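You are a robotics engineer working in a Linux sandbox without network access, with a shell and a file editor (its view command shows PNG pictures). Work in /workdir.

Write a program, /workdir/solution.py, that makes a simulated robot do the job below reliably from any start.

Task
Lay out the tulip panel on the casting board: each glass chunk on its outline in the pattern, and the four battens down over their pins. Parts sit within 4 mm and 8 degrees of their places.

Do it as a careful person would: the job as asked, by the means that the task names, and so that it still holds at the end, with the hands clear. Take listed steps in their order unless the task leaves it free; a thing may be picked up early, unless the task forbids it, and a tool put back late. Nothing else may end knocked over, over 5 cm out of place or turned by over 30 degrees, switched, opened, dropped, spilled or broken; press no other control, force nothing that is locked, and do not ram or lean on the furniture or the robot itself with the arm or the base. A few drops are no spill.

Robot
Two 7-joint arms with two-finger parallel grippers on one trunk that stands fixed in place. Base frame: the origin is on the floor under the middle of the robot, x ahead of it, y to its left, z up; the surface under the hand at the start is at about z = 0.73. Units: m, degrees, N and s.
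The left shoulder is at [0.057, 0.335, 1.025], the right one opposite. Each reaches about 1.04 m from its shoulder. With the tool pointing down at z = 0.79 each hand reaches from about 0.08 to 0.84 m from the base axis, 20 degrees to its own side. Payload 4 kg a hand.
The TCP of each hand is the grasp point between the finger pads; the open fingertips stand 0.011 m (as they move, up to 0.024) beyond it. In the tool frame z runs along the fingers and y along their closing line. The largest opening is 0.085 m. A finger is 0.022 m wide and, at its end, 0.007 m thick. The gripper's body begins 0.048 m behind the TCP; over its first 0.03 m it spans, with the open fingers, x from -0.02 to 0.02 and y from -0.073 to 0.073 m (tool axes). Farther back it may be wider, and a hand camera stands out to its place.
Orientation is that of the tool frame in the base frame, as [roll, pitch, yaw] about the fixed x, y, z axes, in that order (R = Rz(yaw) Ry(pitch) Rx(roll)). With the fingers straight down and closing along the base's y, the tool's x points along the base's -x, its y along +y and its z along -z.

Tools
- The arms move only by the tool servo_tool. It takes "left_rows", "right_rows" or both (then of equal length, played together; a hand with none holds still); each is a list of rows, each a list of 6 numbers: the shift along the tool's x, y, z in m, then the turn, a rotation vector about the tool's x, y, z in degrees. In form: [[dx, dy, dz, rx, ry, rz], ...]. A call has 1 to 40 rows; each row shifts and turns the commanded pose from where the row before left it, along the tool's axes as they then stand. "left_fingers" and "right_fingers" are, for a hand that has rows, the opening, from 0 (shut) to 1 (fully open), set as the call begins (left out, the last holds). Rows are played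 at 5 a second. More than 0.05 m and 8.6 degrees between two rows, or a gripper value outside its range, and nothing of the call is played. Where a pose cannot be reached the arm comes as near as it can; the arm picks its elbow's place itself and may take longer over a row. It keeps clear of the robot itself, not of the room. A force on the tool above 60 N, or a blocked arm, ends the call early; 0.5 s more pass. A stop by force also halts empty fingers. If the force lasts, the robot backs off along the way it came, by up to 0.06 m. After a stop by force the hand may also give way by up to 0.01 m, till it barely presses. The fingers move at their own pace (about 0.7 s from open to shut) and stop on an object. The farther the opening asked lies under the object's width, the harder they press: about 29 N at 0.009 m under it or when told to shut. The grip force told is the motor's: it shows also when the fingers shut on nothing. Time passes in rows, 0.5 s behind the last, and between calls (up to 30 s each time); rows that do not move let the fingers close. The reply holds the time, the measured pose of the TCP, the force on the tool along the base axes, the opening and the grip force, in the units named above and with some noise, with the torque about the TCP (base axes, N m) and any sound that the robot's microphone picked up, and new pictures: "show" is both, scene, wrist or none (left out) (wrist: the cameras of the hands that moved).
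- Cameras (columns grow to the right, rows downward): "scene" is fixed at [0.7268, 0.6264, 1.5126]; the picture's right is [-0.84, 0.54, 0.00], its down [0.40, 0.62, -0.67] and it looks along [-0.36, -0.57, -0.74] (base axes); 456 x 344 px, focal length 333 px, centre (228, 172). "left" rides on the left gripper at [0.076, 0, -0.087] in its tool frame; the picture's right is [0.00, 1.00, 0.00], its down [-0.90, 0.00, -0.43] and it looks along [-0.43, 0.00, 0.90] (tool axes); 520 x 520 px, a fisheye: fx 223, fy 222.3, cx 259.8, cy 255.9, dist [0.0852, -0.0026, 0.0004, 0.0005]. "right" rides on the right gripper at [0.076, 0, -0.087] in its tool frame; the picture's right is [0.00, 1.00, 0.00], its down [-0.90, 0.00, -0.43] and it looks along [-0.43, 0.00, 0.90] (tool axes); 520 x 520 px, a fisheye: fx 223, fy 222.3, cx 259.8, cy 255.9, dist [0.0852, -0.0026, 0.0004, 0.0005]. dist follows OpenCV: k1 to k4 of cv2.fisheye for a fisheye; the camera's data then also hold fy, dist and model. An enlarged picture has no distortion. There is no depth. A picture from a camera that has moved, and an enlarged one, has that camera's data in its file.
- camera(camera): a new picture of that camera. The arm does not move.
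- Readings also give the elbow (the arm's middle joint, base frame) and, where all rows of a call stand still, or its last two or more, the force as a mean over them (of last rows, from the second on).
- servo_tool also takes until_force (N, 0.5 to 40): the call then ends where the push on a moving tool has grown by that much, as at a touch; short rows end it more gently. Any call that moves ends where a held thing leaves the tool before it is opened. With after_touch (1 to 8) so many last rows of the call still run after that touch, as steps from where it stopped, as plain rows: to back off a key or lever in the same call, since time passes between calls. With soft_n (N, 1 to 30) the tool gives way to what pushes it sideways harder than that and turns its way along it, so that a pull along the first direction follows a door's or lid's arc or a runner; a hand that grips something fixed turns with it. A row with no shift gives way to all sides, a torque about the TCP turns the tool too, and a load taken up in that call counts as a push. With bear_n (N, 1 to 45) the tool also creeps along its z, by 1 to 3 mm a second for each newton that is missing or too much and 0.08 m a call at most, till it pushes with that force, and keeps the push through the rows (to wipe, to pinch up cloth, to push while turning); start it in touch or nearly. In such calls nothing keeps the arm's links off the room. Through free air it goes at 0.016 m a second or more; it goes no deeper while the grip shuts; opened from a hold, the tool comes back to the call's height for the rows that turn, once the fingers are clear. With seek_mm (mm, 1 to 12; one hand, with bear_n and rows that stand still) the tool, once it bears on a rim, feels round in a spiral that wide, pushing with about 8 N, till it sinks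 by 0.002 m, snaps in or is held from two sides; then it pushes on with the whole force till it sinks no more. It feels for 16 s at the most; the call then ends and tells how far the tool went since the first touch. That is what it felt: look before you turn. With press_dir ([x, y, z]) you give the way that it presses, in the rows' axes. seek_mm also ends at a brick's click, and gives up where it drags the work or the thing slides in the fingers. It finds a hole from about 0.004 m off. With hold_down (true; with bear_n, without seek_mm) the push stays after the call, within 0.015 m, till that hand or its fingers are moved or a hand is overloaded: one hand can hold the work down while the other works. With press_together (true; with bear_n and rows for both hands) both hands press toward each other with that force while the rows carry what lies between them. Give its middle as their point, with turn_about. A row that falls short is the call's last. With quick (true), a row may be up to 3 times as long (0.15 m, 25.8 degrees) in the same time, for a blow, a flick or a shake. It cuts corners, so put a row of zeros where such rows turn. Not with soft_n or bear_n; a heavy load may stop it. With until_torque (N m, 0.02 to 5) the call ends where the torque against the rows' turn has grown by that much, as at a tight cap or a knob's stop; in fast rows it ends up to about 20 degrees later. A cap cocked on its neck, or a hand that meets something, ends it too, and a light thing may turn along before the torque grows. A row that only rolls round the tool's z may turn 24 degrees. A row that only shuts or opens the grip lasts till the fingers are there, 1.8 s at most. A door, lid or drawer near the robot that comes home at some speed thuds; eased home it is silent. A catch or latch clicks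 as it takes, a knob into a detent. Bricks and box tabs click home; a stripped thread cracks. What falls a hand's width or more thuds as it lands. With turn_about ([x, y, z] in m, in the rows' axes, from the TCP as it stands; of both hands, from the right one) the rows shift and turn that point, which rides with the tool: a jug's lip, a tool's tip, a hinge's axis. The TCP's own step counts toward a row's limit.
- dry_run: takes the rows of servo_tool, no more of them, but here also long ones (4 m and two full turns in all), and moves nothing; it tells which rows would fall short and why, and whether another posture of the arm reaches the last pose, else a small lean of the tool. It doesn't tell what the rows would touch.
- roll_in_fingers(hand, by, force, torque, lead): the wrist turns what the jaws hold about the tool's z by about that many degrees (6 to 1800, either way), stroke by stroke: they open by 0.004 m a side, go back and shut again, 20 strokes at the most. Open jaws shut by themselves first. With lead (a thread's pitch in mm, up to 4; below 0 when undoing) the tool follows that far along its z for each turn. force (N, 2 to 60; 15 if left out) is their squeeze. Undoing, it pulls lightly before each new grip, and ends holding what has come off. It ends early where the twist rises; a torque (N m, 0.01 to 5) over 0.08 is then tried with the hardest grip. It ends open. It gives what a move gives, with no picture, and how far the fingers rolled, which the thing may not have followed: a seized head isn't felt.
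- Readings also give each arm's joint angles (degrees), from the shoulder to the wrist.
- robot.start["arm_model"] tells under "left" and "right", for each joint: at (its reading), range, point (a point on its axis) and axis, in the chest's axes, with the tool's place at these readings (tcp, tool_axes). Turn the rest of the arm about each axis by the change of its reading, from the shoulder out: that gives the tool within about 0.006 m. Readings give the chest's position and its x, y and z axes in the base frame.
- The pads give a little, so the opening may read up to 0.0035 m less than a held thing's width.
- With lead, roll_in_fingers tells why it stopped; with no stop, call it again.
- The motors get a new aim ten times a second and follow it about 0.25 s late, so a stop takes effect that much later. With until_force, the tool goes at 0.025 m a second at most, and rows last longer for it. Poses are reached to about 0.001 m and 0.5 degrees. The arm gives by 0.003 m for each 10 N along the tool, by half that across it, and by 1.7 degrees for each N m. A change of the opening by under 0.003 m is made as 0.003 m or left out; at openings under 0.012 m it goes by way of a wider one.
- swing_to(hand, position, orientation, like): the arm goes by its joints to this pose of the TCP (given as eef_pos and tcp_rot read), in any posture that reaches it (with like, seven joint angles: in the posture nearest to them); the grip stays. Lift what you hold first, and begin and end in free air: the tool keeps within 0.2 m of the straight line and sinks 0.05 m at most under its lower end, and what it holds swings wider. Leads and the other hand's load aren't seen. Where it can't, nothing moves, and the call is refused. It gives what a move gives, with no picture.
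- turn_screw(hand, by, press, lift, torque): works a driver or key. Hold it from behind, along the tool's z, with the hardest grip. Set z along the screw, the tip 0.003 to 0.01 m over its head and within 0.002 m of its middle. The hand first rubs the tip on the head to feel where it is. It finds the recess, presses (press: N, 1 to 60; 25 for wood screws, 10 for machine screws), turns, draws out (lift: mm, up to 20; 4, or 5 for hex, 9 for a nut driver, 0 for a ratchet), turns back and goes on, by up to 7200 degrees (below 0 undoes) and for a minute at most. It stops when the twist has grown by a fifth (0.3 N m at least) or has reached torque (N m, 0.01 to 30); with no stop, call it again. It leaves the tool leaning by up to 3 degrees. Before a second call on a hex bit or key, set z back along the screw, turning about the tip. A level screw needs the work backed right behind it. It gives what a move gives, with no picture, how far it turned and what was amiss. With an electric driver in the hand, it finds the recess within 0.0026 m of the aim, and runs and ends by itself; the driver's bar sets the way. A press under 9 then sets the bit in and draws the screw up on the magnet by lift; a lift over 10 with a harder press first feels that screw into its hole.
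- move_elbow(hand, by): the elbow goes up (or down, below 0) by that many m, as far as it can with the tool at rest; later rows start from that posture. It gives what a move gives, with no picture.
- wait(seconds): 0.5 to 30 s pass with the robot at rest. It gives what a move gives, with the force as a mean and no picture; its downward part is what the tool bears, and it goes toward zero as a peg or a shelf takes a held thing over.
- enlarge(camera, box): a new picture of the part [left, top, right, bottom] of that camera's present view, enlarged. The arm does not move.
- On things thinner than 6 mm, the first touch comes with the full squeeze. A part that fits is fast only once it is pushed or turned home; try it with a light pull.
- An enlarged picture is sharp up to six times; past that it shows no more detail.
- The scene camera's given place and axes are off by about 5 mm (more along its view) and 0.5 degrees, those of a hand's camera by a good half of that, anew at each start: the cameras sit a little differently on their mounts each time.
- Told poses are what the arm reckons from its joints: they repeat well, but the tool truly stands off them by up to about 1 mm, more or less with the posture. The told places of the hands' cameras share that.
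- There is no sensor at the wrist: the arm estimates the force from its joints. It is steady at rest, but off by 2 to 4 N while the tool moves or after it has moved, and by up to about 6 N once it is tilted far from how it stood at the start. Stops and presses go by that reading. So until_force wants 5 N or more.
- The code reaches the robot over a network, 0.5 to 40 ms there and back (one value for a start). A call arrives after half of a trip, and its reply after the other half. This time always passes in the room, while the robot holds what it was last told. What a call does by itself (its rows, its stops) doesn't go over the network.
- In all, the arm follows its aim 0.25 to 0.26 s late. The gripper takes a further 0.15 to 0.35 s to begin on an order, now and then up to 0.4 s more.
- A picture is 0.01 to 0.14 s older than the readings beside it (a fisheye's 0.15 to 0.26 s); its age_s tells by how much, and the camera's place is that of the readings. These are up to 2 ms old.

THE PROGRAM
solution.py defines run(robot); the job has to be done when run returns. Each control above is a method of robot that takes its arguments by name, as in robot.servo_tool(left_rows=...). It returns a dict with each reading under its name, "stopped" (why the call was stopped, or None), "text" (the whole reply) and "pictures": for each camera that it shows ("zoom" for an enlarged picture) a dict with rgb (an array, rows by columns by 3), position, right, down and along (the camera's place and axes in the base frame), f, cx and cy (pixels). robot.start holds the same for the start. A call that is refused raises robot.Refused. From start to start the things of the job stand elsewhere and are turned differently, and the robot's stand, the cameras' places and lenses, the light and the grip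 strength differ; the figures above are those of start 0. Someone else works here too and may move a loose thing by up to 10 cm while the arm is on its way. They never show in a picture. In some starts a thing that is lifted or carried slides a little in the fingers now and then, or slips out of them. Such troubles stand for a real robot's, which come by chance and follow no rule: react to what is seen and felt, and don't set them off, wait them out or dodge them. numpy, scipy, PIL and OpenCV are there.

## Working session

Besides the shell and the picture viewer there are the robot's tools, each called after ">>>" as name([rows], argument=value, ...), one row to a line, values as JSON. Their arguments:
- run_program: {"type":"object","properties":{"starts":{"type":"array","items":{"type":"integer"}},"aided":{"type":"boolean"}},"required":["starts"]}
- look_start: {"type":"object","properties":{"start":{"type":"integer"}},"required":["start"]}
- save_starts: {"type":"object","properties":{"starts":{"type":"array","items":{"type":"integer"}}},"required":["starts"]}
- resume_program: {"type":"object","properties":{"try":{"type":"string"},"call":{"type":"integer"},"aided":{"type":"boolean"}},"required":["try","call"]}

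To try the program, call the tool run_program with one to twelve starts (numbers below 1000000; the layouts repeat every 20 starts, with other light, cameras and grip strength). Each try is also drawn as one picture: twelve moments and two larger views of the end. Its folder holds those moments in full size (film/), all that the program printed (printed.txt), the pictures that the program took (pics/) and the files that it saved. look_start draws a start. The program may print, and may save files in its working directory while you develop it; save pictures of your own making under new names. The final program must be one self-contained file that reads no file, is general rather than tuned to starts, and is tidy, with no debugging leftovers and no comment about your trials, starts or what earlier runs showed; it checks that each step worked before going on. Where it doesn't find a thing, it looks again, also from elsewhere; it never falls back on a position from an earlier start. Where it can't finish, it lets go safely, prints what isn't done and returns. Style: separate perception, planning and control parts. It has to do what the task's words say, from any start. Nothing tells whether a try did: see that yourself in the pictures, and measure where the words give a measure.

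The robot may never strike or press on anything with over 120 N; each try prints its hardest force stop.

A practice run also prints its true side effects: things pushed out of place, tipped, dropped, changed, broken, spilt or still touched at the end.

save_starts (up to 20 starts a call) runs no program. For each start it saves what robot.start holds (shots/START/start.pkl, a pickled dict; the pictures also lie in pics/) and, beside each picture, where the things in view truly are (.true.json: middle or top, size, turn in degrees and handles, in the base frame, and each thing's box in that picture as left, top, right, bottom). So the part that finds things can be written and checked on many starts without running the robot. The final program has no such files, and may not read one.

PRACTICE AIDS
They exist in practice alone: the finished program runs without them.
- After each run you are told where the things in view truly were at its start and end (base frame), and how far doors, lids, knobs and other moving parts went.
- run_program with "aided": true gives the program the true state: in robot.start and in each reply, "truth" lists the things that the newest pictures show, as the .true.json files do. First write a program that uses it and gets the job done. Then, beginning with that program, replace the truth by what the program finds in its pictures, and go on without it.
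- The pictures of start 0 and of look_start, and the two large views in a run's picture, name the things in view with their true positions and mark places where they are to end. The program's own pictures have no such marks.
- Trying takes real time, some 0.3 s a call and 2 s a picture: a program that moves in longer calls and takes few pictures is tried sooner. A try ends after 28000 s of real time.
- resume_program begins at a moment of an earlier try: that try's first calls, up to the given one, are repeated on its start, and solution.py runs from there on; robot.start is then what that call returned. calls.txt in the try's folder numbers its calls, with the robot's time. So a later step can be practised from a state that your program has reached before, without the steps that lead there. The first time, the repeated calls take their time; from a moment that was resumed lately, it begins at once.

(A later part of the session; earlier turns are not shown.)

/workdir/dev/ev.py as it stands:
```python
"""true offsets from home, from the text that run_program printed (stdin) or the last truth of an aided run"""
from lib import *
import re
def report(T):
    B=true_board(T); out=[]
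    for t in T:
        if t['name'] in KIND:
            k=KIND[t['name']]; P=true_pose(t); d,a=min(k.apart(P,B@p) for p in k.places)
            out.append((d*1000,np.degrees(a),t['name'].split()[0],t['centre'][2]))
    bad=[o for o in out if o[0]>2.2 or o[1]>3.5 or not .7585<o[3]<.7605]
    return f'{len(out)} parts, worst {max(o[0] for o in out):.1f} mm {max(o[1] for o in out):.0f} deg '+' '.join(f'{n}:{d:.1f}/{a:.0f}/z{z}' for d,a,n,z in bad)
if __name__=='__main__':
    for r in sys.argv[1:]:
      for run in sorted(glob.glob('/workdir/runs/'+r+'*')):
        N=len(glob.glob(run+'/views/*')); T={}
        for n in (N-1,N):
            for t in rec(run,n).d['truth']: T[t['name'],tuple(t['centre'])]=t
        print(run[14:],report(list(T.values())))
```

>>> run_program(starts=[85,42,44,46,51,56,57,59], aided=true)

```text
start 85: the program ran to its end; ended at 1190 s after 463 calls; force stops 0; side effects: none; picture: runs/027_start85/film.png
truly, at the start (base frame, m): casting board middle [0.425, -0.089, 0.747], turned -172.0 degrees; long batten middle [0.433, -0.27, 0.752], turned -180.0 degrees; long batten middle [0.433, -0.37, 0.752], turned -180.0 degrees; short batten middle [0.433, -0.32, 0.752], turned -180.0 degrees; short batten middle [0.506, -0.458, 0.749], turned 16.0 degrees; red glass chunk middle [0.33, 0.264, 0.751], turned -61.0 degrees; pink glass chunk middle [0.548, 0.371, 0.751], turned -109.0 degrees; orange glass chunk middle [0.399, 0.089, 0.741], turned -92.0 degrees; cream glass chunk middle [0.36, 0.204, 0.751], turned -81.0 degrees; green glass chunk middle [0.388, 0.336, 0.751], turned 178.0 degrees; teal glass chunk middle [0.51, 0.229, 0.751], turned -28.0 degrees; yellow glass chunk middle [0.433, 0.245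, 0.751], turned -78.0 degrees; blue glass chunk middle [0.538, 0.149, 0.751], turned -99.0 degrees; brown glass chunk middle [0.433, 0.149, 0.751], turned -174.0 degrees; purple glass chunk middle [0.303, 0.399, 0.744], turned 174.0 degrees; felt board middle [0.433, 0.245, 0.735], turned -90.0 degrees
truly, at the end (base frame, m): casting board middle [0.425, -0.089, 0.747], turned -172.0 degrees; long batten middle [0.438, -0.186, 0.76], turned -172.0 degrees; long batten middle [0.413, 0.007, 0.76], turned -173.0 degrees; short batten middle [0.304, -0.106, 0.76], turned 98.0 degrees; short batten middle [0.546, -0.074, 0.76], turned 98.0 degrees; red glass chunk middle [0.43, -0.135, 0.759], turned -173.0 degrees; pink glass chunk middle [0.476, -0.129, 0.759], turned -172.0 degrees; orange glass chunk middle [0.388, -0.139, 0.759], turned -172.0 degrees; cream glass chunk middle [0.42, -0.05, 0.759], turned -173.0 degrees; green glass chunk middle [0.482, -0.057, 0.759], turned -172.0 degrees; teal glass chunk middle [0.364, -0.08, 0.759], turned -173.0 degrees; yellow glass chunk middle [0.346, -0.161, 0.759], turned -83.0 degrees; blue glass chunk middle [0.518, -0.124, 0.759], turned -172.0 degrees; brown glass chunk middle [0.48, -0.015, 0.759], turned -172.0 degrees; purple glass chunk middle [0.353, -0.035, 0.759], turned -172.0 degrees; batten board middle [0.433, -0.345, 0.735], turned -90.0 degrees
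The panel is laid out.

start 42: the program ran to its end; ended at 827 s after 339 calls; force stops 0; side effects: none; picture: runs/027_start42/film.png
truly, at the start (base frame, m): casting board middle [0.494, -0.063, 0.747], turned -84.0 degrees; long batten middle [0.514, -0.271, 0.752], turned -179.0 degrees; long batten middle [0.516, -0.371, 0.752], turned -179.0 degrees; short batten middle [0.515, -0.321, 0.752], turned -179.0 degrees; short batten middle [0.539, -0.456, 0.75], turned -162.0 degrees; red glass chunk middle [0.356, 0.282, 0.751], turned 83.0 degrees; pink glass chunk middle [0.59, 0.385, 0.751], turned 75.0 degrees; orange glass chunk middle [0.376, 0.148, 0.751], turned 111.0 degrees; cream glass chunk middle [0.357, 0.217, 0.751], turned -96.0 degrees; green glass chunk middle [0.445, 0.345, 0.751], turned -82.0 degrees; teal glass chunk middle [0.556, 0.272, 0.751], turned 132.0 degrees; yellow glass chunk middle [0.47, 0.206, 0.751], turned 178.0 degrees; blue glass chunk middle [0.554, 0.146, 0.751], turned -163.0 degrees; brown glass chunk middle [0.464, 0.155, 0.751], turned -173.0 degrees; purple glass chunk middle [0.361, 0.381, 0.751], turned -79.0 degrees; felt board middle [0.462, 0.251, 0.735], turned -89.0 degrees
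truly, at the end (base frame, m): casting board middle [0.494, -0.063, 0.747], turned -84.0 degrees; long batten middle [0.589, -0.053, 0.76], turned 96.0 degrees; long batten middle [0.397, -0.074, 0.76], turned 96.0 degrees; short batten middle [0.507, -0.184, 0.76], turned -174.0 degrees; short batten middle [0.48, 0.057, 0.76], turned -174.0 degrees; red glass chunk middle [0.539, -0.058, 0.759], turned -84.0 degrees; pink glass chunk middle [0.534, -0.015, 0.759], turned -84.0 degrees; orange glass chunk middle [0.543, -0.103, 0.759], turned -83.0 degrees; cream glass chunk middle [0.453, -0.068, 0.759], turned -83.0 degrees; green glass chunk middle [0.463, -0.005, 0.759], turned -84.0 degrees; teal glass chunk middle [0.484, -0.123, 0.759], turned -84.0 degrees; yellow glass chunk middle [0.564, -0.144, 0.759], turned -174.0 degrees; blue glass chunk middle [0.53, 0.029, 0.759], turned -84.0 degrees; brown glass chunk middle [0.421, -0.006, 0.759], turned -83.0 degrees; purple glass chunk middle [0.438, -0.134, 0.759], turned -83.0 degrees; batten board middle [0.515, -0.346, 0.735], turned -89.0 degrees
Trouble: the green chunk slipped out of the fingers.
The panel is laid out.

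start 44: the program ran to its end; ended at 966 s after 383 calls; force stops 0; side effects: none; picture: runs/027_start44/film.png
truly, at the start (base frame, m): casting board middle [0.451, -0.12, 0.747], turned -95.0 degrees; long batten middle [0.487, -0.318, 0.752], turned -179.0 degrees; long batten middle [0.503, -0.444, 0.752], turned -180.0 degrees; short batten middle [0.489, -0.368, 0.752], turned -179.0 degrees; short batten middle [0.442, -0.522, 0.74], turned 10.0 degrees; red glass chunk middle [0.378, 0.228, 0.751], turned 82.0 degrees; pink glass chunk middle [0.651, 0.285, 0.749], turned -141.0 degrees; orange glass chunk middle [0.377, 0.078, 0.751], turned 104.0 degrees; cream glass chunk middle [0.378, 0.163, 0.751], turned -97.0 degrees; green glass chunk middle [0.541, 0.322, 0.751], turned -48.0 degrees; teal glass chunk middle [0.566, 0.176, 0.751], turned 178.0 degrees; yellow glass chunk middle [0.483, 0.195, 0.751], turned -78.0 degrees; blue glass chunk middle [0.588, 0.099, 0.751], turned -99.0 degrees; brown glass chunk middle [0.471, 0.117, 0.751], turned 43.0 degrees; purple glass chunk middle [0.326, 0.315, 0.751], turned 47.0 degrees; felt board middle [0.483, 0.195, 0.735], turned -90.0 degrees
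truly, at the end (base frame, m): casting board middle [0.451, -0.12, 0.747], turned -95.0 degrees; long batten middle [0.355, -0.11, 0.76], turned -96.0 degrees; long batten middle [0.548, -0.129, 0.76], turned -95.0 degrees; short batten middle [0.441, -0.241, 0.76], turned 174.0 degrees; short batten middle [0.462, 0.001, 0.76], turned 175.0 degrees; red glass chunk middle [0.496, -0.125, 0.759], turned -95.0 degrees; pink glass chunk middle [0.5, -0.08, 0.759], turned -96.0 degrees; orange glass chunk middle [0.492, -0.168, 0.759], turned -96.0 degrees; cream glass chunk middle [0.411, -0.116, 0.759], turned -95.0 degrees; green glass chunk middle [0.434, -0.056, 0.759], turned -96.0 degrees; teal glass chunk middle [0.428, -0.177, 0.759], turned -95.0 degrees; yellow glass chunk middle [0.502, -0.214, 0.759], turned -96.0 degrees; blue glass chunk middle [0.506, -0.037, 0.759], turned -95.0 degrees; brown glass chunk middle [0.392, -0.048, 0.759], turned -95.0 degrees; purple glass chunk middle [0.382, -0.179, 0.759], turned -96.0 degrees; batten board middle [0.489, -0.393, 0.735], turned -89.0 degrees
Trouble: the cream chunk slipped out of the fingers.
Trouble: the green chunk slipped out of the fingers.
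The panel is laid out.

start 46: the program ran to its end; ended at 837 s after 336 calls; force stops 0; side effects: none; picture: runs/027_start46/film.png
truly, at the start (base frame, m): casting board middle [0.49, -0.017, 0.747], turned -91.0 degrees; long batten middle [0.49, -0.209, 0.752], turned -180.0 degrees; long batten middle [0.52, -0.318, 0.752], turned -3.0 degrees; short batten middle [0.49, -0.259, 0.752], turned -180.0 degrees; short batten middle [0.442, -0.412, 0.742], turned 179.0 degrees; red glass chunk middle [0.378, 0.327, 0.751], turned 82.0 degrees; pink glass chunk middle [0.575, 0.415, 0.751], turned -173.0 degrees; orange glass chunk middle [0.378, 0.198, 0.751], turned -80.0 degrees; cream glass chunk middle [0.416, 0.249, 0.751], turned -86.0 degrees; green glass chunk middle [0.473, 0.403, 0.751], turned 35.0 degrees; teal glass chunk middle [0.575, 0.263, 0.751], turned -89.0 degrees; yellow glass chunk middle [0.494, 0.271, 0.751], turned 139.0 degrees; blue glass chunk middle [0.602, 0.177, 0.751], turned 73.0 degrees; brown glass chunk middle [0.483, 0.198, 0.751], turned -174.0 degrees; purple glass chunk middle [0.342, 0.444, 0.746], turned -28.0 degrees; felt board middle [0.483, 0.295, 0.735], turned -90.0 degrees
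truly, at the end (base frame, m): casting board middle [0.49, -0.017, 0.747], turned -91.0 degrees; long batten middle [0.587, -0.018, 0.76], turned -91.0 degrees; long batten middle [0.393, -0.014, 0.76], turned 89.0 degrees; short batten middle [0.487, -0.139, 0.76], turned 179.0 degrees; short batten middle [0.493, 0.106, 0.76], turned 179.0 degrees; red glass chunk middle [0.535, -0.017, 0.759], turned -91.0 degrees; pink glass chunk middle [0.535, 0.027, 0.759], turned -91.0 degrees; orange glass chunk middle [0.534, -0.061, 0.759], turned -91.0 degrees; cream glass chunk middle [0.45, -0.015, 0.759], turned -91.0 degrees; green glass chunk middle [0.468, 0.045, 0.759], turned -91.0 degrees; teal glass chunk middle [0.471, -0.074, 0.759], turned -91.0 degrees; yellow glass chunk middle [0.548, -0.107, 0.759], turned 134.0 degrees; blue glass chunk middle [0.537, 0.069, 0.759], turned -91.0 degrees; brown glass chunk middle [0.425, 0.05, 0.759], turned -91.0 degrees; purple glass chunk middle [0.424, -0.08, 0.759], turned -91.0 degrees; felt board middle [0.483, 0.295, 0.735], turned -90.0 degrees
The panel is laid out.

start 51: the program ran to its end; ended at 897 s after 352 calls; force stops 0; side effects: none; picture: runs/027_start51/film.png
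truly, at the start (base frame, m): casting board middle [0.356, -0.017, 0.747], turned 95.0 degrees; long batten middle [0.374, -0.224, 0.752], turned -176.0 degrees; long batten middle [0.381, -0.324, 0.752], turned -176.0 degrees; short batten middle [0.378, -0.274, 0.752], turned -176.0 degrees; short batten middle [0.442, -0.412, 0.749], turned 166.0 degrees; red glass chunk middle [0.271, 0.323, 0.751], turned 84.0 degrees; pink glass chunk middle [0.464, 0.401, 0.751], turned -114.0 degrees; orange glass chunk middle [0.276, 0.194, 0.751], turned -78.0 degrees; cream glass chunk middle [0.273, 0.259, 0.751], turned -95.0 degrees; green glass chunk middle [0.373, 0.391, 0.751], turned -156.0 degrees; teal glass chunk middle [0.482, 0.299, 0.751], turned -33.0 degrees; yellow glass chunk middle [0.353, 0.314, 0.751], turned -138.0 degrees; blue glass chunk middle [0.486, 0.202, 0.751], turned -97.0 degrees; brown glass chunk middle [0.37, 0.205, 0.751], turned -27.0 degrees; purple glass chunk middle [0.269, 0.388, 0.751], turned 7.0 degrees; felt board middle [0.377, 0.295, 0.735], turned -88.0 degrees
truly, at the end (base frame, m): casting board middle [0.356, -0.017, 0.747], turned 95.0 degrees; long batten middle [0.453, -0.009, 0.76], turned -85.0 degrees; long batten middle [0.259, -0.025, 0.76], turned -85.0 degrees; short batten middle [0.345, 0.104, 0.76], turned -175.0 degrees; short batten middle [0.367, -0.139, 0.76], turned -175.0 degrees; red glass chunk middle [0.311, -0.021, 0.759], turned 95.0 degrees; pink glass chunk middle [0.315, -0.065, 0.759], turned 95.0 degrees; orange glass chunk middle [0.308, 0.023, 0.759], turned 95.0 degrees; cream glass chunk middle [0.397, -0.013, 0.759], turned 95.0 degrees; green glass chunk middle [0.384, -0.077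, 0.759], turned 95.0 degrees; teal glass chunk middle [0.37, 0.044, 0.759], turned 95.0 degrees; yellow glass chunk middle [0.289, 0.064, 0.759], turned -129.0 degrees; blue glass chunk middle [0.317, -0.109, 0.759], turned 93.0 degrees; brown glass chunk middle [0.429, -0.075, 0.759], turned 96.0 degrees; purple glass chunk middle [0.414, 0.054, 0.759], turned 95.0 degrees; batten board middle [0.379, -0.299, 0.735], turned -86.0 degrees
The panel is laid out.

start 56: the program ran to its end; ended at 859 s after 339 calls; force stops 0; side effects: none; picture: runs/027_start56/film.png
truly, at the start (base frame, m): casting board middle [0.474, -0.055, 0.747], turned -86.0 degrees; long batten middle [0.455, -0.266, 0.752], turned -179.0 degrees; long batten middle [0.456, -0.366, 0.752], turned -179.0 degrees; short batten middle [0.456, -0.316, 0.752], turned -179.0 degrees; short batten middle [0.447, -0.439, 0.752], turned -17.0 degrees; red glass chunk middle [0.371, 0.283, 0.751], turned 82.0 degrees; pink glass chunk middle [0.634, 0.318, 0.751], turned -91.0 degrees; orange glass chunk middle [0.371, 0.154, 0.751], turned -80.0 degrees; cream glass chunk middle [0.371, 0.219, 0.751], turned -97.0 degrees; green glass chunk middle [0.489, 0.341, 0.751], turned 71.0 degrees; teal glass chunk middle [0.572, 0.227, 0.751], turned -162.0 degrees; yellow glass chunk middle [0.454, 0.203, 0.751], turned 7.0 degrees; blue glass chunk middle [0.581, 0.154, 0.751], turned -99.0 degrees; brown glass chunk middle [0.5, 0.167, 0.751], turned 93.0 degrees; purple glass chunk middle [0.392, 0.355, 0.751], turned -144.0 degrees; felt board middle [0.476, 0.251, 0.735], turned -90.0 degrees
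truly, at the end (base frame, m): casting board middle [0.474, -0.055, 0.747], turned -86.0 degrees; long batten middle [0.377, -0.06, 0.76], turned -87.0 degrees; long batten middle [0.571, -0.049, 0.76], turned 93.0 degrees; short batten middle [0.481, -0.177, 0.76], turned -177.0 degrees; short batten middle [0.467, 0.067, 0.76], turned 3.0 degrees; red glass chunk middle [0.519, -0.053, 0.759], turned -87.0 degrees; pink glass chunk middle [0.518, -0.008, 0.759], turned -87.0 degrees; orange glass chunk middle [0.521, -0.096, 0.759], turned -87.0 degrees; cream glass chunk middle [0.434, -0.057, 0.759], turned -86.0 degrees; green glass chunk middle [0.446, 0.004, 0.759], turned -87.0 degrees; teal glass chunk middle [0.459, -0.114, 0.759], turned -87.0 degrees; yellow glass chunk middle [0.539, -0.139, 0.759], turned 4.0 degrees; blue glass chunk middle [0.516, 0.035, 0.759], turned -86.0 degrees; brown glass chunk middle [0.403, 0.006, 0.759], turned -87.0 degrees; purple glass chunk middle [0.414, -0.123, 0.759], turned -86.0 degrees; batten board middle [0.456, -0.341, 0.735], turned -89.0 degrees
Trouble: the left hand did not get hold of the brown chunk.
The panel is laid out.

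start 57: the program ran to its end; ended at 941 s after 360 calls; force stops 0; side effects: none; picture: runs/027_start57/film.png
truly, at the start (base frame, m): casting board middle [0.426, -0.169, 0.747], turned -91.0 degrees; long batten middle [0.482, -0.371, 0.752], turned -180.0 degrees; long batten middle [0.482, -0.471, 0.752], turned -180.0 degrees; short batten middle [0.395, -0.411, 0.752], turned 0.0 degrees; short batten middle [0.483, -0.561, 0.75], turned 31.0 degrees; red glass chunk middle [0.328, 0.178, 0.751], turned 82.0 degrees; pink glass chunk middle [0.552, 0.259, 0.751], turned 133.0 degrees; orange glass chunk middle [0.316, 0.035, 0.751], turned -23.0 degrees; cream glass chunk middle [0.338, 0.108, 0.751], turned -96.0 degrees; green glass chunk middle [0.433, 0.242, 0.751], turned -158.0 degrees; teal glass chunk middle [0.538, 0.145, 0.751], turned -35.0 degrees; yellow glass chunk middle [0.424, 0.163, 0.751], turned 21.0 degrees; blue glass chunk middle [0.538, 0.049, 0.751], turned -99.0 degrees; brown glass chunk middle [0.433, 0.049, 0.751], turned -174.0 degrees; purple glass chunk middle [0.312, 0.281, 0.75], turned 44.0 degrees; felt board middle [0.433, 0.145, 0.735], turned -90.0 degrees
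truly, at the end (base frame, m): casting board middle [0.426, -0.169, 0.747], turned -91.0 degrees; long batten middle [0.33, -0.168, 0.76], turned -91.0 degrees; long batten middle [0.523, -0.17, 0.76], turned -90.0 degrees; short batten middle [0.425, -0.291, 0.76], turned -1.0 degrees; short batten middle [0.428, -0.048, 0.76], turned -1.0 degrees; red glass chunk middle [0.471, -0.171, 0.759], turned -90.0 degrees; pink glass chunk middle [0.472, -0.126, 0.759], turned -91.0 degrees; orange glass chunk middle [0.471, -0.213, 0.759], turned -91.0 degrees; cream glass chunk middle [0.385, -0.17, 0.759], turned -90.0 degrees; green glass chunk middle [0.403, -0.108, 0.759], turned -91.0 degrees; teal glass chunk middle [0.408, -0.228, 0.759], turned -90.0 degrees; yellow glass chunk middle [0.485, -0.257, 0.759], turned 0.0 degrees; blue glass chunk middle [0.473, -0.083, 0.759], turned -91.0 degrees; brown glass chunk middle [0.36, -0.104, 0.759], turned -90.0 degrees; purple glass chunk middle [0.361, -0.232, 0.759], turned -91.0 degrees; batten board middle [0.482, -0.446, 0.735], turned -90.0 degrees
Trouble: the right hand did not get hold of the teal chunk.
The panel is laid out.

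start 59: the program ran to its end; ended at 823 s after 336 calls; force stops 0; side effects: none; picture: runs/027_start59/film.png
truly, at the start (base frame, m): casting board middle [0.494, -0.054, 0.747], turned 4.0 degrees; long batten middle [0.408, -0.222, 0.742], turned 176.0 degrees; long batten middle [0.469, -0.372, 0.752], turned -177.0 degrees; short batten middle [0.446, -0.321, 0.752], turned 6.0 degrees; short batten middle [0.536, -0.409, 0.752], turned 2.0 degrees; red glass chunk middle [0.362, 0.276, 0.751], turned 83.0 degrees; pink glass chunk middle [0.615, 0.353, 0.751], turned -165.0 degrees; orange glass chunk middle [0.365, 0.147, 0.751], turned -79.0 degrees; cream glass chunk middle [0.363, 0.211, 0.751], turned -96.0 degrees; green glass chunk middle [0.473, 0.366, 0.751], turned -59.0 degrees; teal glass chunk middle [0.556, 0.23, 0.751], turned 3.0 degrees; yellow glass chunk middle [0.486, 0.252, 0.751], turned 135.0 degrees; blue glass chunk middle [0.575, 0.151, 0.751], turned -98.0 degrees; brown glass chunk middle [0.434, 0.141, 0.751], turned -107.0 degrees; purple glass chunk middle [0.343, 0.363, 0.751], turned 178.0 degrees; felt board middle [0.468, 0.245, 0.735], turned -89.0 degrees
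truly, at the end (base frame, m): casting board middle [0.494, -0.054, 0.747], turned 4.0 degrees; long batten middle [0.487, 0.043, 0.76], turned -176.0 degrees; long batten middle [0.501, -0.151, 0.76], turned -176.0 degrees; short batten middle [0.372, -0.062, 0.76], turned 94.0 degrees; short batten middle [0.616, -0.045, 0.76], turned 94.0 degrees; red glass chunk middle [0.491, -0.009, 0.759], turned 4.0 degrees; pink glass chunk middle [0.447, -0.011, 0.759], turned 4.0 degrees; orange glass chunk middle [0.535, -0.006, 0.759], turned 4.0 degrees; cream glass chunk middle [0.497, -0.094, 0.759], turned 4.0 degrees; green glass chunk middle [0.433, -0.082, 0.759], turned 4.0 degrees; teal glass chunk middle [0.554, -0.067, 0.759], turned 4.0 degrees; yellow glass chunk middle [0.579, 0.013, 0.759], turned 139.0 degrees; blue glass chunk middle [0.405, -0.014, 0.759], turned 4.0 degrees; brown glass chunk middle [0.434, -0.124, 0.759], turned 5.0 degrees; purple glass chunk middle [0.562, -0.112, 0.759], turned 4.0 degrees; batten board middle [0.467, -0.347, 0.735], turned -87.0 degrees
The panel is laid out.
```

```bash
cd /workdir; (cd dev; python ev.py 027); dev/odd.sh 027_start85 027_start42 027_start44 027_start46 027_start51 027_start56 027_start57 027_start59 | cut -c1-170
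```

```text
027_start42 14 parts, worst 1.8 mm 1 deg 
027_start44 14 parts, worst 2.1 mm 1 deg 
027_start46 14 parts, worst 1.6 mm 0 deg 
027_start51 14 parts, worst 1.6 mm 2 deg 
027_start56 14 parts, worst 2.2 mm 1 deg 
027_start57 14 parts, worst 1.7 mm 1 deg 
027_start59 14 parts, worst 1.7 mm 1 deg 
027_start85 14 parts, worst 2.0 mm 1 deg 
== 027_start85
r 86 c31 find red chunk v12,13,14 0.48 at[327 262 751] t0/0 err[ 0.7 -0.2 -0. ] y0  
r 86 c31 find yellow chunk v12,13,14 0.47 at[434 246 751] t0/0 err[0.7 0.7 0. ] y-3  
r 86 c31 find green chunk v12,13,14 0.46 at[382 333 751] t0/0 err[-0.5 -0.1 -0. ] y0  
r 86 c31 find teal chunk v12,13,14 0.29 at[507 231 746] t89/0 err[-6.9 1.6 -3.7] y-154 MISSING  
r 86 c31 find brown chunk v12,13,14 0.40 at[437 150 751] t0/0 err[ 0.6 -0. 0. ] y0  
r 86 c31 SEEK teal chunk 1 
r 86 c31 search 
r 182 c59 revise yellow chunk v24,25,26,27 0.57 at[433 246 751] t0/0 err[0.5 0.7 0. ] y-0 moved [-0.2 0.1 0. ] 
r 182 c59 SEEK purple chunk 1 
r 182 c59 search 
r 268 c97 find purple chunk v43,44,45 0.48 at[296 399 743] t90/90 err[-0.6 -0.8 0.5] y0  
r 346 c128 find blue chunk v55,56 0.61 at[ 519 -129 759] t0/0 err[1.2 0.4 0. ] y0 home 2.4 0.7 moved [-1.6 -1.5 0.1] <blue chunk>
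r 440 c167 find orange chunk v69,70 0.77 at[ 387 -135 759] t0/0 err[-0.2 -0.3 0. ] y-0 home 2.5 0.2 moved [1.3 1.2 0. ] <orange chunk>
r 440 c167 LAY orange chunk 2 
r 449 c171 find orange chunk v71,72 0.77 at[ 387 -135 759] t0/0 err[-0.4 -0.5 0. ] y-0 home 2.5 0.1  
r 449 c171 ODD drag orange chunk 
r 518 c200 find red chunk v80,81 0.48 at[ 431 -130 759] t0/0 err[ 1.4 1. -0. ] y-0 home 0.8 1.0  <red chunk>
r 580 c223 NO board l v89,90 [425.9 -89. 748. ] y-172.07 err[0.9 0. ] <yellow chunk>
r 676 c265 revise blue chunk v105,106 0.43 at[ 517 -129 759] t0/0 err[ 0.1 0.6 -0. ] y0 home 3.4 0.9  <green chunk>
r 676 c265 LAY blue chunk 2 
r 687 c269 find blue chunk v107,108 0.67 at[ 519 -129 759] t0/0 err[ 1.2 0.4 -0. ] y0 home 2.4 0.7  
r 687 c269 ODD drag blue chunk 
r 712 c279 LAY teal chunk 2 
r 779 c303 find teal chunk v116,117,118,119 0.42 at[369 -79 759] t0/0 err[1.5 0.2 0. ] y0 home 1.0 0.6  
r 826 c322 LAY purple chunk 2 
r 875 c339 hand_over 
r 877 c340 swing l LOAD ['hand_over'] [ 25 24 53 138 -38 32 -116] to [344 263 852] 150 from [313 398 828] -5 
r1158 c450 LAY orange chunk 3 
r1190 c463 FINAL lon 0.6 0.3 lon 0.2 0.0 sho 0.2 0.0 sho 0.9 0.0 blu 0.2 0.0 pin 1.5 0.2 ora 1.7 0.1 red 0.7 1.0 yel 0.6 0.3 cre 1.9 0.2 gre 1.0 0.0 tea 0.8 0.6 bro 1.0 0
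swings 6 real  1414
== 027_start42
r 208 c81 lowered [ 0.2 -0.9 4.9] [-0.1 -0. 0.3] F [1.3 1.7 1. ] True <orange chunk>
r 375 c155 STOP ['travel'] stopped in row 1 (left hand): the held thing left the tool; the commanded pose is now the measured one <green chunk>
r 375 c155 TROUBLE travel the green chunk slipped out of the fingers 
r 387 c161 LAY green chunk 2 
r 820 c338 revise short batten v128,129,130,131 1.10 at[ 506 -184 760] t0/0 err[-0.6 0.1 0. ] y0 home 0.8 0.1 moved [-1.8 0. 0. ] <long batten>
r 828 c339 FINAL lon 0.2 0.2 lon 1.1 0.0 sho 0.8 0.1 sho 1.4 0.2 blu 0.3 0.1 pin 1.5 0.3 ora 1.1 0.2 red 0.6 0.1 yel 0.6 0.2 cre 0.9 0.2 gre 0.4 0.0 tea 1.6 0.1 bro 1.0 0
swings 0 real  1027
== 027_start44
r 84 c31 find pink chunk v12,13,14 0.75 at[650 286 749] t16/15 err[ 0.6 -2.1 -0.3] y-0  
r 84 c31 find purple chunk v12,13,14 0.73 at[333 319 751] t0/0 err[2.1 0.3 0. ] y-1  
r 368 c143 STOP ['travel'] stopped in row 4 (left hand): the held thing left the tool; the commanded pose is now the measured one <cream chunk>
r 368 c143 TROUBLE travel the cream chunk slipped out of the fingers 
r 380 c149 LAY cream chunk 2 
r 448 c179 STOP ['travel'] stopped in row 5 (left hand): the held thing left the tool; the commanded pose is now the measured one <green chunk>
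r 448 c179 TROUBLE travel the green chunk slipped out of the fingers 
r 461 c185 LAY green chunk 2 
r 709 c287 slide v109 [-0. 0. 0.] 0.13 <short batten>
r 782 c313 hand_over 
r 966 c383 FINAL lon 0.6 0.4 lon 1.1 0.1 sho 0.4 0.3 sho 1.1 0.0 blu 0.8 0.5 pin 0.6 0.0 ora 1.2 0.3 red 1.5 0.2 yel 1.4 0.1 cre 0.8 0.7 gre 0.8 1.1 tea 0.8 0.2 bro 0.9 0
swings 1 real  1153
== 027_start46
r 399 c157 lowered [0.9 0.1 5.5] [ 0.3 -0.1 0.5] F [0.2 1.1 1.2] True <green chunk>
r 501 c201 revise cream chunk v76,77 0.70 at[453 -16 762] t7/0 err[-0.5 -0.8 3.8] y-1 home 3.6 7.4 moved [ 1.1 -1.2 3.5] <brown chunk>
r 501 c201 LAY cream chunk 2 
r 543 c215 NOT still there v84 0.36 <purple chunk>
r 837 c336 FINAL lon 0.4 0.3 lon 0.7 0.5 sho 0.7 0.2 sho 0.9 0.2 blu 0.7 0.1 pin 0.3 0.1 ora 0.8 0.6 red 0.6 0.2 yel 0.7 0.3 cre 1.2 0.6 gre 1.2 0.3 tea 0.3 0.2 bro 1.3 0
swings 1 real  1027
== 027_start51
r 43 c16 find short batten v5,6,7 1.13 at[ 376 -274 752] t0/0 err[-2.2 0.3 0. ] y0  
r 648 c250 find short batten v89,90 1.08 at[ 376 -274 752] t0/0 err[-2.3 0.4 0. ] y0  <short batten>
r 732 c285 slide v104 [-0. 0. 0.] 0.26 
r 841 c330 revise purple chunk v119,120 0.72 at[413 58 759] t0/0 err[-1.3 -1.7 0. ] y0 home 0.4 0.3 moved [ 0.6 -1.4 0. ] <long batten>
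r 841 c330 LAY brown chunk 2 
r 851 c334 find brown chunk v121,122 0.76 at[428 -78 759] t0/0 err[-0.9 -0.7 0. ] y-0 home 2.3 0.2  
r 851 c334 ODD drag brown chunk 
r 897 c352 FINAL lon 0.7 0.0 lon 0.6 0.1 sho 0.7 0.1 sho 0.5 0.0 blu 1.6 1.5 pin 0.4 0.2 ora 0.4 0.7 red 0.6 0.4 yel 1.5 1.0 cre 0.7 0.4 gre 1.4 0.2 tea 1.7 0.3 bro 2.0 0
swings 4 real  1090
== 027_start56
r 85 c31 find brown chunk v12,13,14 0.48 at[499 163 751] t0/0 err[-1.5 0.3 0. ] y-0  
r 277 c107 find red chunk v41,42 0.71 at[514 -54 762] t8/0 err[-0.6 -1.2 2.5] y-0 home 3.3 7.5 moved [-0.3 -0.7 2.8] <red chunk>
r 494 c197 TROUBLE take the left hand did not get hold of the brown chunk <brown chunk>
r 506 c203 revise brown chunk v76,77,78 0.00 at[500 164 751] t0/0 err[-98.4 -11.3 0. ] y3 MISSING  
r 506 c203 LAY brown chunk 2 
r 670 c266 slide v103 [-0. 0. 0.] 0.12 <short batten>
r 859 c339 FINAL lon 0.9 0.1 lon 0.8 0.3 sho 0.9 0.1 sho 1.1 0.2 blu 1.3 0.3 pin 1.5 0.4 ora 0.9 0.5 red 1.9 0.5 yel 0.8 0.1 cre 1.0 0.4 gre 1.5 0.3 tea 0.4 0.4 bro 0.9 0
swings 0 real  1039
== 027_start57
r 86 c32 find teal chunk v12,13,14 0.42 at[535 148 751] t0/0 err[0.2 0.9 0. ] y-0  
r 86 c32 find purple chunk v12,13,14 0.41 at[318 285 750] t16/15 err[1.1 0.4 1. ] y-0  
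r 504 c188 TROUBLE take the right hand did not get hold of the teal chunk <teal chunk>
r 518 c194 revise teal chunk v67,68,69 0.00 at[535 148 751] t0/0 err[ 32.8 -57.9 0. ] y4 MISSING  
r 518 c194 LAY teal chunk 2 
r 635 c241 find purple chunk v84,85 0.48 at[318 285 749] t16/15 err[0.7 0.5 0.2] y-0 moved [-0.3 0.1 -0.6] <purple chunk>
r 941 c360 FINAL lon 0.6 0.2 lon 0.5 0.1 sho 1.0 0.2 sho 0.8 0.1 blu 0.6 0.4 pin 1.3 0.2 ora 0.8 0.5 red 2.2 0.9 yel 1.6 1.3 cre 1.4 0.0 gre 0.4 0.1 tea 0.9 0.5 bro 1.5 0
swings 2 real  1090
== 027_start59
r 466 c189 NOT still there v73 0.36 <brown chunk>
r 727 c295 revise cream chunk v111,112 0.44 at[495 -89 759] t0/0 err[-1.2 1. -0. ] y-1 home 1.2 1.5  <long batten>
r 727 c295 revise brown chunk v111,112 0.62 at[ 431 -125 759] t0/0 err[ 0.2 0.5 -0. ] y-0 home 3.6 0.0 moved [ 2.2 -0.2 0. ] 
r 727 c295 LAY brown chunk 2 
r 737 c299 find brown chunk v113,114 0.76 at[ 431 -126 759] t0/0 err[-0.5 0.1 0. ] y-0 home 2.3 0.3 moved [-1.5 -0.4 0. ] 
r 737 c299 ODD drag brown chunk 
r 815 c335 revise blue chunk v124,125,126,127 0.63 at[402 -10 759] t0/0 err[-1.5 -0.3 0. ] y-0 home 1.4 0.1 moved [-1. -1.2 0. ] <long batten>
r 823 c336 FINAL lon 1.2 0.1 lon 0.4 0.1 sho 0.6 0.1 sho 0.2 0.3 blu 1.4 0.1 pin 0.6 0.2 ora 1.0 0.0 red 1.0 0.8 yel 1.8 1.3 cre 1.1 0.5 gre 1.0 0.1 tea 0.9 0.7 bro 0.8 0
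swings 0 real  1010
```

```bash
cd /workdir; cat src/b_view.py; cat src/c_plate.py src/c_track.py
```

```text
# ======================================================================================
# Perception
# ======================================================================================

class View:
    """One picture, with its lens, its camera's place, and the solids of its hand and load."""

    def __init__(self, picture, camera, hand=(), load=()):
        self.rgb = picture["rgb"]
        self.focal = np.array([picture["f"], picture.get("fy", picture["f"])])
        self.bend = picture["dist"] if picture.get("model") == "fisheye" else None
        # The fisheye's centre is counted from the picture's corner, not from its first pixel.
        self.centre = np.array([picture["cx"], picture["cy"]]) - (0 if self.bend is None else 0.5)
        self.told = frame(picture["position"], picture["right"], picture["down"])
        self.camera, self.hand, self.load = camera, hand, load
        self.board = pose()  # Where the print lies, whose colours must not be taken for glass.
        self.cache = {}

    @property
    def pose(self):
        return self.told @ self.camera.mount

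    @property
    def eye(self):
        return self.pose[:3, 3]

    def project(self, points):
        own = (points - self.eye) @ self.pose[:3, :3]
        if self.bend is None:
            return own[..., :2] / np.maximum(own[..., 2:], 1e-3) * self.focal + self.centre
        off = np.maximum(np.linalg.norm(own[..., :2], axis=-1, keepdims=True), 1e-9)
        angle = np.arctan2(off, own[..., 2:])
        angle *= 1 + angle ** 2 * np.polyval(self.bend[::-1], angle ** 2)
        return own[..., :2] / off * angle * self.focal + self.centre

    def on_level(self, points, z):
        """Where the lines of sight to the points meet the height z."""
        rays = points - self.eye
        return self.eye + rays * (z - self.eye[2]) / np.minimum(rays[..., 2:], -1e-3)

    def pixel_size(self, point):
        return np.linalg.norm(point - self.eye) / self.focal[0]

    def shadow(self, points):
        """The mask of the convex hull of the points, as seen in this picture."""
        mask = np.zeros(self.rgb.shape[:2], np.uint8)
        pixels = np.clip(self.project(points), -2000, 2000)
        cv2.fillConvexPoly(mask, cv2.convexHull(np.round(pixels).astype(np.int32)), 1)
        return mask

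    @property
    def clear(self):
        """1 where the picture shows the room; 0 on the hand and outside the lens's circle."""
        if "clear" not in self.cache:
            blocked = np.zeros(self.rgb.shape[:2], np.uint8)
            for solid, lies in self.hand:
                blocked |= self.shadow(carry(lies, solid.edge_points(10 * MM)))
            rim = 2 * round(self.focal[0] / 150) + 1
            blocked = cv2.dilate(blocked, np.ones((rim, rim), np.uint8))
            if self.bend is not None:
                rows, columns = np.indices(blocked.shape)
                blocked |= np.hypot(columns - self.centre[0], rows - self.centre[1]) > 252
            self.cache["clear"] = 1 - blocked.astype(np.float32)
        return self.cache["clear"]

    def shows(self, points, covers=()):
        """Which of the points are in sight, and not behind the covers: (solid, pose) pairs."""
        shown = sample(self.clear, self.project(points)) > 0.99
        for solid, lies in covers:
            own = carry(inverse(lies), np.vstack([self.eye, points]))
            shown &= ~solid.hides(own[0], own[1:], 2 * MM)
        return shown


@dataclass
class Camera:
    """What is learnt about a camera: how far it sits off its told place, and its white."""
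    mount: np.ndarray = field(default_factory=pose)
    white: np.ndarray = field(default_factory=lambda: np.ones(3))


def sample(image, pixels):
    """The image's values at sub-pixel places; zero outside it."""
    shape = pixels.shape[:-1] + image.shape[2:]
    if pixels.size == 0:
        return np.zeros(shape, image.dtype)
    grid = pixels.reshape(-1, pixels.shape[-2] if pixels.ndim > 2 else 1, 2).astype(np.float32)
    return cv2.remap(image, grid, None, cv2.INTER_LINEAR).reshape(shape)


def level_grid(low, high, step, z):
    """The middles of the cells of a level map, as (rows along y, columns along x, 3)."""
    x, y = np.meshgrid(np.arange(low[0], high[0], step), np.arange(low[1], high[1], step))
    return np.dstack([x, y, np.full_like(x, z)])


# ---- Fitting poses to edges -----------------------------------------------------------

LINE_WIDTH = 1.8 * MM
FREE, UNTILTED = np.array([(1, 1, 1, 1, 1, 1), (1, 1, 1, 0, 0, 1)])
LEVEL, SLIDING = np.array([(1, 1, 0, 0, 0, 1), (1, 0, 1, 0, 0, 0)])
ROUGH, FINE = np.array([10, 6]) * MM, np.array([5, 3, 2]) * MM


class Edges(NamedTuple):
    """Where a view should show edges, and what was found there."""
    spots: np.ndarray
    across: np.ndarray  # The outward way, square to the edge and to the line of sight.
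    trust: np.ndarray  # How well an edge can be expected to show, from 0 to 1.
    offset: np.ndarray  # How far across it was found.
    plain: np.ndarray  # How plainly, from 0 to 1.

    def hits(self, slack):
        """How well each edge lies at its spot, given that the whole view may be a little off."""
        pull = self.across.T * self.trust * self.plain
        shift = np.linalg.solve(pull @ self.across + np.eye(3), pull @ self.offset)
        misses = self.offset - self.across @ unit(shift) * min(np.linalg.norm(shift), 1.2 * MM)
        return self.trust * self.plain * np.exp(-(misses / slack) ** 2)


def find_edges(view, spots, across, trust, reach, shade, dark_line=False):
    """Look across each spot for a drop in `shade`, a function of pixels, or for a dark line."""
    if len(spots) == 0:
        return Edges(spots, across, trust, trust, trust)
    step = max(0.6 * view.pixel_size(spots.mean(0)), reach / 12)
    side = max(2, round(LINE_WIDTH / step)) if dark_line else 2
    count = int(reach / step) + side + 3
    offsets = np.arange(-count, count + 1) * step
    pixels = view.project(spots[:, None] + offsets[:, None] * across[:, None])
    profile = cv2.GaussianBlur(shade(pixels), (7, 1), 1.1)
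    inner, middle, outer = profile[:, :-2 * side], profile[:, side:-side], profile[:, 2 * side:]
    response = np.minimum(inner, outer) - middle if dark_line else inner - outer
    before, peak, after = response[:, :-2], response[:, 1:-1], response[:, 2:]
    offsets = offsets[side + 1:-side - 1]
    nearness = np.maximum(1 - 0.4 * (offsets / reach) ** 2, 0)
    height = np.tanh(peak) * (peak >= np.maximum(before, after)) * nearness
    best = np.arange(len(spots)), height.argmax(1)
    bend = np.minimum(before - 2 * peak + after, -1e-9)[best]
    offset = offsets[best[1]] + step * np.clip((before - after)[best] / (2 * bend), -1, 1)
    is_clear = view.shows(spots + (offset + 4 * step)[:, None] * across)
    return Edges(spots, across, trust, offset, np.clip(height[best] / 0.7, 0, 1) ** 2 * is_clear)


def fit_pose(edges_of, lies, size, views, reaches, freedom, axes=np.eye(3)):
    """Move a thing till its edges lie on those in the pictures, looked for within each reach.

    `freedom` marks the shifts and turns, along the columns of `axes`, that are allowed. Besides,
    blur may swell or shrink the shape, and each view as a whole may be off by a little.
    """
    basis = np.kron(np.eye(2), axes) * freedom * np.repeat([1, 1 / size], 3)
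    for reach in reaches:
        rows, offsets, weights = [], [], []
        for view, which in zip(views, np.eye(len(views))):
            spots, across, trust, offset, plain = edges_of(lies, view, reach)
            motion = np.hstack([across, np.cross(spots - lies[:3, 3], across)]) @ basis
            rows.append(np.column_stack([motion, trust, np.kron(which, across)]))
            offsets.append(offset)
            weights.append(plain * trust * MM / max(view.pixel_size(lies[:3, 3]), 0.4 * MM))
        rows, offsets, weights = np.vstack(rows), np.hstack(offsets), np.hstack(weights)
        firmness = weights.sum() * (1 if reach > 3 * MM else 0.05) + 1
        damping = np.diag([0.05] * 6 + [firmness] * (rows.shape[1] - 6))
        change = np.zeros(rows.shape[1])
        for tolerance in reach * np.array([1, 0.5, 0.35, 0.25]):
            pull = rows.T * weights / (1 + ((rows @ change - offsets) / tolerance) ** 2)
            change = np.linalg.solve(pull @ rows + damping, pull @ offsets)
        change = basis @ change[:6]
        lies = turned(shifted(lies, change[:3]), change[3:])
    return lies


def checked_edges(edges_of, lies, view):
    """The edges found close to where they should be, and how well each lies there."""
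    slack = 0.3 * MM + 1.2 * view.pixel_size(lies[:3, 3])
    edges = edges_of(lies, view, min(1.2 * MM + 1.5 * slack, FINE[0]))
    return edges, edges.hits(slack)


# ---- The casting board ----------------------------------------------------------------

WORK_AREA = np.array([(0.12, -0.80), (0.95, 0.70)])
USUAL_WHITE = 195
NEAR_TRACK, WIDE_TRACK = np.array([5, 3, 2, 1.2]) * MM, np.array([12, 8, 4, 2, 1.2, 1.2]) * MM


def search_board(view):
    """The rough pose of the board, from matching its print in all turns."""
    step = 4 * MM

    def features(rgb):
        rgb = cv2.GaussianBlur(rgb.astype(np.float32), (0, 0), 1.0) + 10
        total = rgb.sum(2)
        return np.dstack([(rgb[..., 0] - rgb[..., 1]) / total, (rgb[..., 2] - rgb[..., 1]) / total,
                          0.08 * np.log(total)])

    grid = level_grid(*WORK_AREA, step, TABLE_Z + BOARD_HEIGHT)
    seen = features(sample(view.rgb, view.project(grid)))
    half = 30
    best = (-1.0, None)
    for yaw in np.arange(0, 360, 5) * DEG:
        drawn = np.full((2 * half + 1, 2 * half + 1, 3), 222, np.uint8)
        for colour, outline in OUTLINES.items():
            corners = carry(pose(rotvec=UP * yaw), at_height(outline, 0))[:, :2] * MM / step + half
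            cv2.fillConvexPoly(drawn, np.round(corners * 16).astype(np.int32),
                               PRINT_COLOURS[colour], cv2.LINE_AA, 4)
        match = cv2.matchTemplate(seen, features(drawn)[3:-3, 3:-3], cv2.TM_CCOEFF_NORMED)
        row, column = np.unravel_index(match.argmax(), match.shape)
        if match[row, column] > best[0]:
            best = (match[row, column], pose(grid[row + half - 3, column + half - 3], UP * yaw))
    return best[1]


def board_marks():
    """Points on the printed lines and on the rim of the board, with their outward normals."""
    printed = [along_polygon(np.array(o) * MM, 5 * MM, 3.5 * MM) for o in OUTLINES.values()]
    rim = along_polygon(BOARD.outline - np.sign(BOARD.outline) * BOARD_BEVEL, 5 * MM, 8 * MM)
    points, normals = (at_height(np.vstack([m[k] for m in printed + [rim]]), 0) for k in (0, 1))
    return points, normals, np.arange(len(points)) >= len(points) - len(rim[0])


MARK_POINTS, MARK_NORMALS, MARK_ON_RIM = board_marks()


def board_edges(riders, covers, board, view, reach):
    """The board's print and far rims, and the edges of its riders: (kind, pose on it) pairs."""
    solids, covers = [(kind.solid, board @ lies) for kind, lies in riders], [*covers, *view.load]
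    spots, normals = carry(board, MARK_POINTS), MARK_NORMALS @ board[:3, :3].T
    rays = unit(spots - view.eye)
    usable = view.shows(spots, [*solids, *covers, *pins(board)]) & (rays[:, 2] < -0.45)
    across = unit(np.cross(rays, np.cross(UP, normals)))
    on_far_rim = MARK_ON_RIM & ((rays * normals).sum(1) > 0)

    def brightness(pixels):
        return 2 * np.log(sample(view.rgb, pixels).max(-1) + np.float32(20))

    trust = np.ones(len(spots))
    found = [find_edges(view, spots[used], across[used], trust[used], reach, brightness, is_line)
             for used, is_line in ((usable & ~MARK_ON_RIM, True), (usable & on_far_rim, False))]
    for i, (kind, lies) in enumerate(riders):
        edges = part_edges(kind, [*solids[:i], *solids[i + 1:], *covers], board @ lies, view, reach)
        found.append(edges._replace(trust=0.3 * edges.trust))
    return Edges(*map(np.concatenate, zip(*found)))


def track_board(board, views, riders, covers, reaches, freedom=LEVEL):
    """The board's pose, from a guess that is within the first reach; or None."""
    edges_of = partial(board_edges, riders, covers)
    board = fit_pose(edges_of, board, 0.1, views, reaches, freedom)
    checks = [checked_edges(edges_of, board, view) for view in views]
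    is_seen = all(hits.sum() > 0.4 * (edges.trust.sum() + 10) for edges, hits in checks)
    return board if is_seen else None


def paper_white(views, board):
    """The colour of the bare paper in these views, as a multiple of the usual white."""
    spots = carry(board, along_polygon(rectangle(0.226, 0.176), 5 * MM)[0] @ np.eye(2, 3))
    colours = 1.0 + np.vstack([sample(view.rgb, view.project(spots[view.shows(spots)]))
                               for view in views])
    exposure = colours.sum(1)
    unclipped = colours[(colours.max(1) < 252) | (exposure <= np.percentile(exposure, 25))]
    tint = np.median(unclipped / unclipped.mean(1, keepdims=True), axis=0)
    return tint * np.median((colours / tint).max(1)) / USUAL_WHITE


def fit_mount(views, boards):
    """The camera's error on its mount and the board's pose, from sightings in several postures.

    Gives None if the sightings don't agree.
    """
    in_camera = np.array([inverse(view.pose) @ board for view, board in zip(views, boards)])
    told = np.array([view.told for view in views])

    def unpack(x):
        board = pose([*boards[0][:2, 3] + x[6:8] * MM, TABLE_Z + BOARD_HEIGHT + x[8] * MM],
                     UP * (yaw_of(boards[0]) + x[9] * DEG))
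        return pose(x[:3] * MM, x[3:6] * DEG), board

    def misses(x):
        mount, board = unpack(x)
        error = inverse(told @ mount) @ board @ inverse(in_camera)
        return np.r_[error[:, :3, 3].ravel() / (0.4 * MM), rotvec_of(error).ravel() / (0.1 * DEG),
                     x[:3] / 3, x[3:6] / 0.4, x[8] / 0.7]

    fit = least_squares(misses, np.zeros(10), loss="soft_l1", f_scale=2)
    return unpack(fit.x) if np.abs(fit.fun).max() < 8 else None


# ---- What is known of the table -------------------------------------------------------

@dataclass(eq=False)
class Part:
    """One of the panel's parts, where it was last known to lie, and whether it still does."""
    kind: Kind
    lies: np.ndarray = None
    is_there: bool = False
    tries: int = 0
    drags: int = 0
    passed_over: int = 0
    false_leads: list = field(default_factory=list)  # Poses that a close look has refuted.

    @property
    def centre(self):
        return self.lies[:3, 3]


class Bench:
    """The board's pose and the parts' poses, kept up to date from pictures."""

    def __init__(self):
        self.board = pose()
        # Long parts are looked for first, since a piece of one may pass for a shorter part.
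        self.parts = [Part(kind) for kind in BATTENS[::-1] + CHUNKS for _ in kind.places]
        self.level_spots = []  # Poses on the floor, off the board, where a part has lain flat.

    def present(self, but=None):
        return [part for part in self.parts if part.is_there and part is not but]

    def others(self, part):
        return [(other.kind.solid, other.lies) for other in self.present(part)]

    def obstacles(self, *but):
        """The other parts; one that was lost from sight may still be where it last lay."""
        return [(part.kind.solid, part.lies) for part in self.parts
                if part not in but and part.lies is not None]

    def neighbours(self, part, lies):
        """The others that would be within a finger's room of the part at this pose."""
        return [other for other in self.present(part)
                if gap([(part.kind.solid, lies)], [(other.kind.solid, other.lies)]) < 18 * MM]

    def homes(self, part):
        """The poses in which the part may end; not those that its twin has taken."""
        kind = part.kind
        twins = [other.lies for other in self.present(part) if other.kind is kind]
        return np.concatenate([home @ kind.symmetries for home in self.board @ kind.places
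                               if not any(kind.is_near(t, home, 6 * MM, 9 * DEG) for t in twins)])

    def is_place_of(self, kind, lies, distance, angle):
        return any(kind.is_near(lies, home, distance, angle) for home in self.board @ kind.places)

    def is_home(self, part, distance, angle):
        return part.is_there and self.is_place_of(part.kind, part.lies, distance, angle)

    def sight_board(self, guess, views, reaches, freedom=LEVEL, unsure=None):
        """The board's pose near a guess, or None. The parts on it help, but for the unsure one."""
        riders = [(part.kind, inverse(self.board) @ part.lies) for part in self.present(unsure)
                  if is_over(self.board, part.centre)]
        covers = [(unsure.kind.solid, unsure.lies)] if unsure and unsure.is_there else []
        for view in views:
            view.board = guess
        return track_board(guess, views, riders, covers, reaches, freedom)

    def move_board(self, board):
        """Take a new pose of the board; what lies on it has moved with it."""
        for part in self.parts:
            if part.lies is not None and is_over(self.board, part.centre):
                part.lies = board @ inverse(self.board) @ part.lies
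        self.board = board

    def shows_board_unmoved(self, view):
        board = self.sight_board(self.board, [view], NEAR_TRACK)
        return board is not None and np.linalg.norm(
            carry(board, PIN_FEET) - carry(self.board, PIN_FEET), axis=1).max() < 4.5 * MM

    def shows_unmoved(self, part, view):
        covers = self.others(part)
        lies = fit_part(part.kind, part.lies, [view], covers, FINE, LEVEL)
        return (part.kind.is_near(lies, part.lies, 3 * MM, 6 * DEG)
                and agreement(part.kind, lies, [view], covers) > THERE)

    def locate(self, part, views, centre, reach, ruled_out=()):
        """Take the part's likeliest pose within reach of the centre; gives its score."""
        covers = self.others(part) + [(part.kind.solid, lies) for lies in ruled_out]
        found = [find_part(part.kind, views, centre[:2] - reach, centre[:2] + reach, covers)]
        if part.lies is not None and np.linalg.norm(part.centre - centre) < reach:
            found.append(settle(part.kind, part.lies, views, covers))
        score, lies = max(found, key=lambda item: item[0])
        self._take(part, score, lies)
        return score

    def revise(self, views, centre, reach, but=None):
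        """Measure the parts near the centre anew, and look round for those that have moved."""
        near = [part for part in self.present(but) if np.linalg.norm(part.centre - centre) < reach
                and in_sight(part.kind, part.lies, views) > 1.5]
        for part in near:
            self._take(part, *settle(part.kind, part.lies, views, self.others(part)))
        for part in near:
            if not part.is_there:
                self.locate(part, views, part.centre, 0.1 + part.kind.radius)

    def _take(self, part, score, lies):
        is_in_place = lies is not None and self.is_place_of(part.kind, lies, 4 * MM, 8 * DEG)
        part.is_there = score > (FAINTLY_THERE if is_in_place else THERE)
        if part.is_there:
            part.lies = lies
            spot = pose(part.centre - UP * part.kind.height / 2, UP * yaw_of(lies))
            is_new = all(np.linalg.norm((spot - old)[:3, 3]) > 15 * MM for old in self.level_spots)
            if is_new and part.kind.tilt(lies) < DEG and not is_over(self.board, part.centre):
                self.level_spots.append(spot)
```

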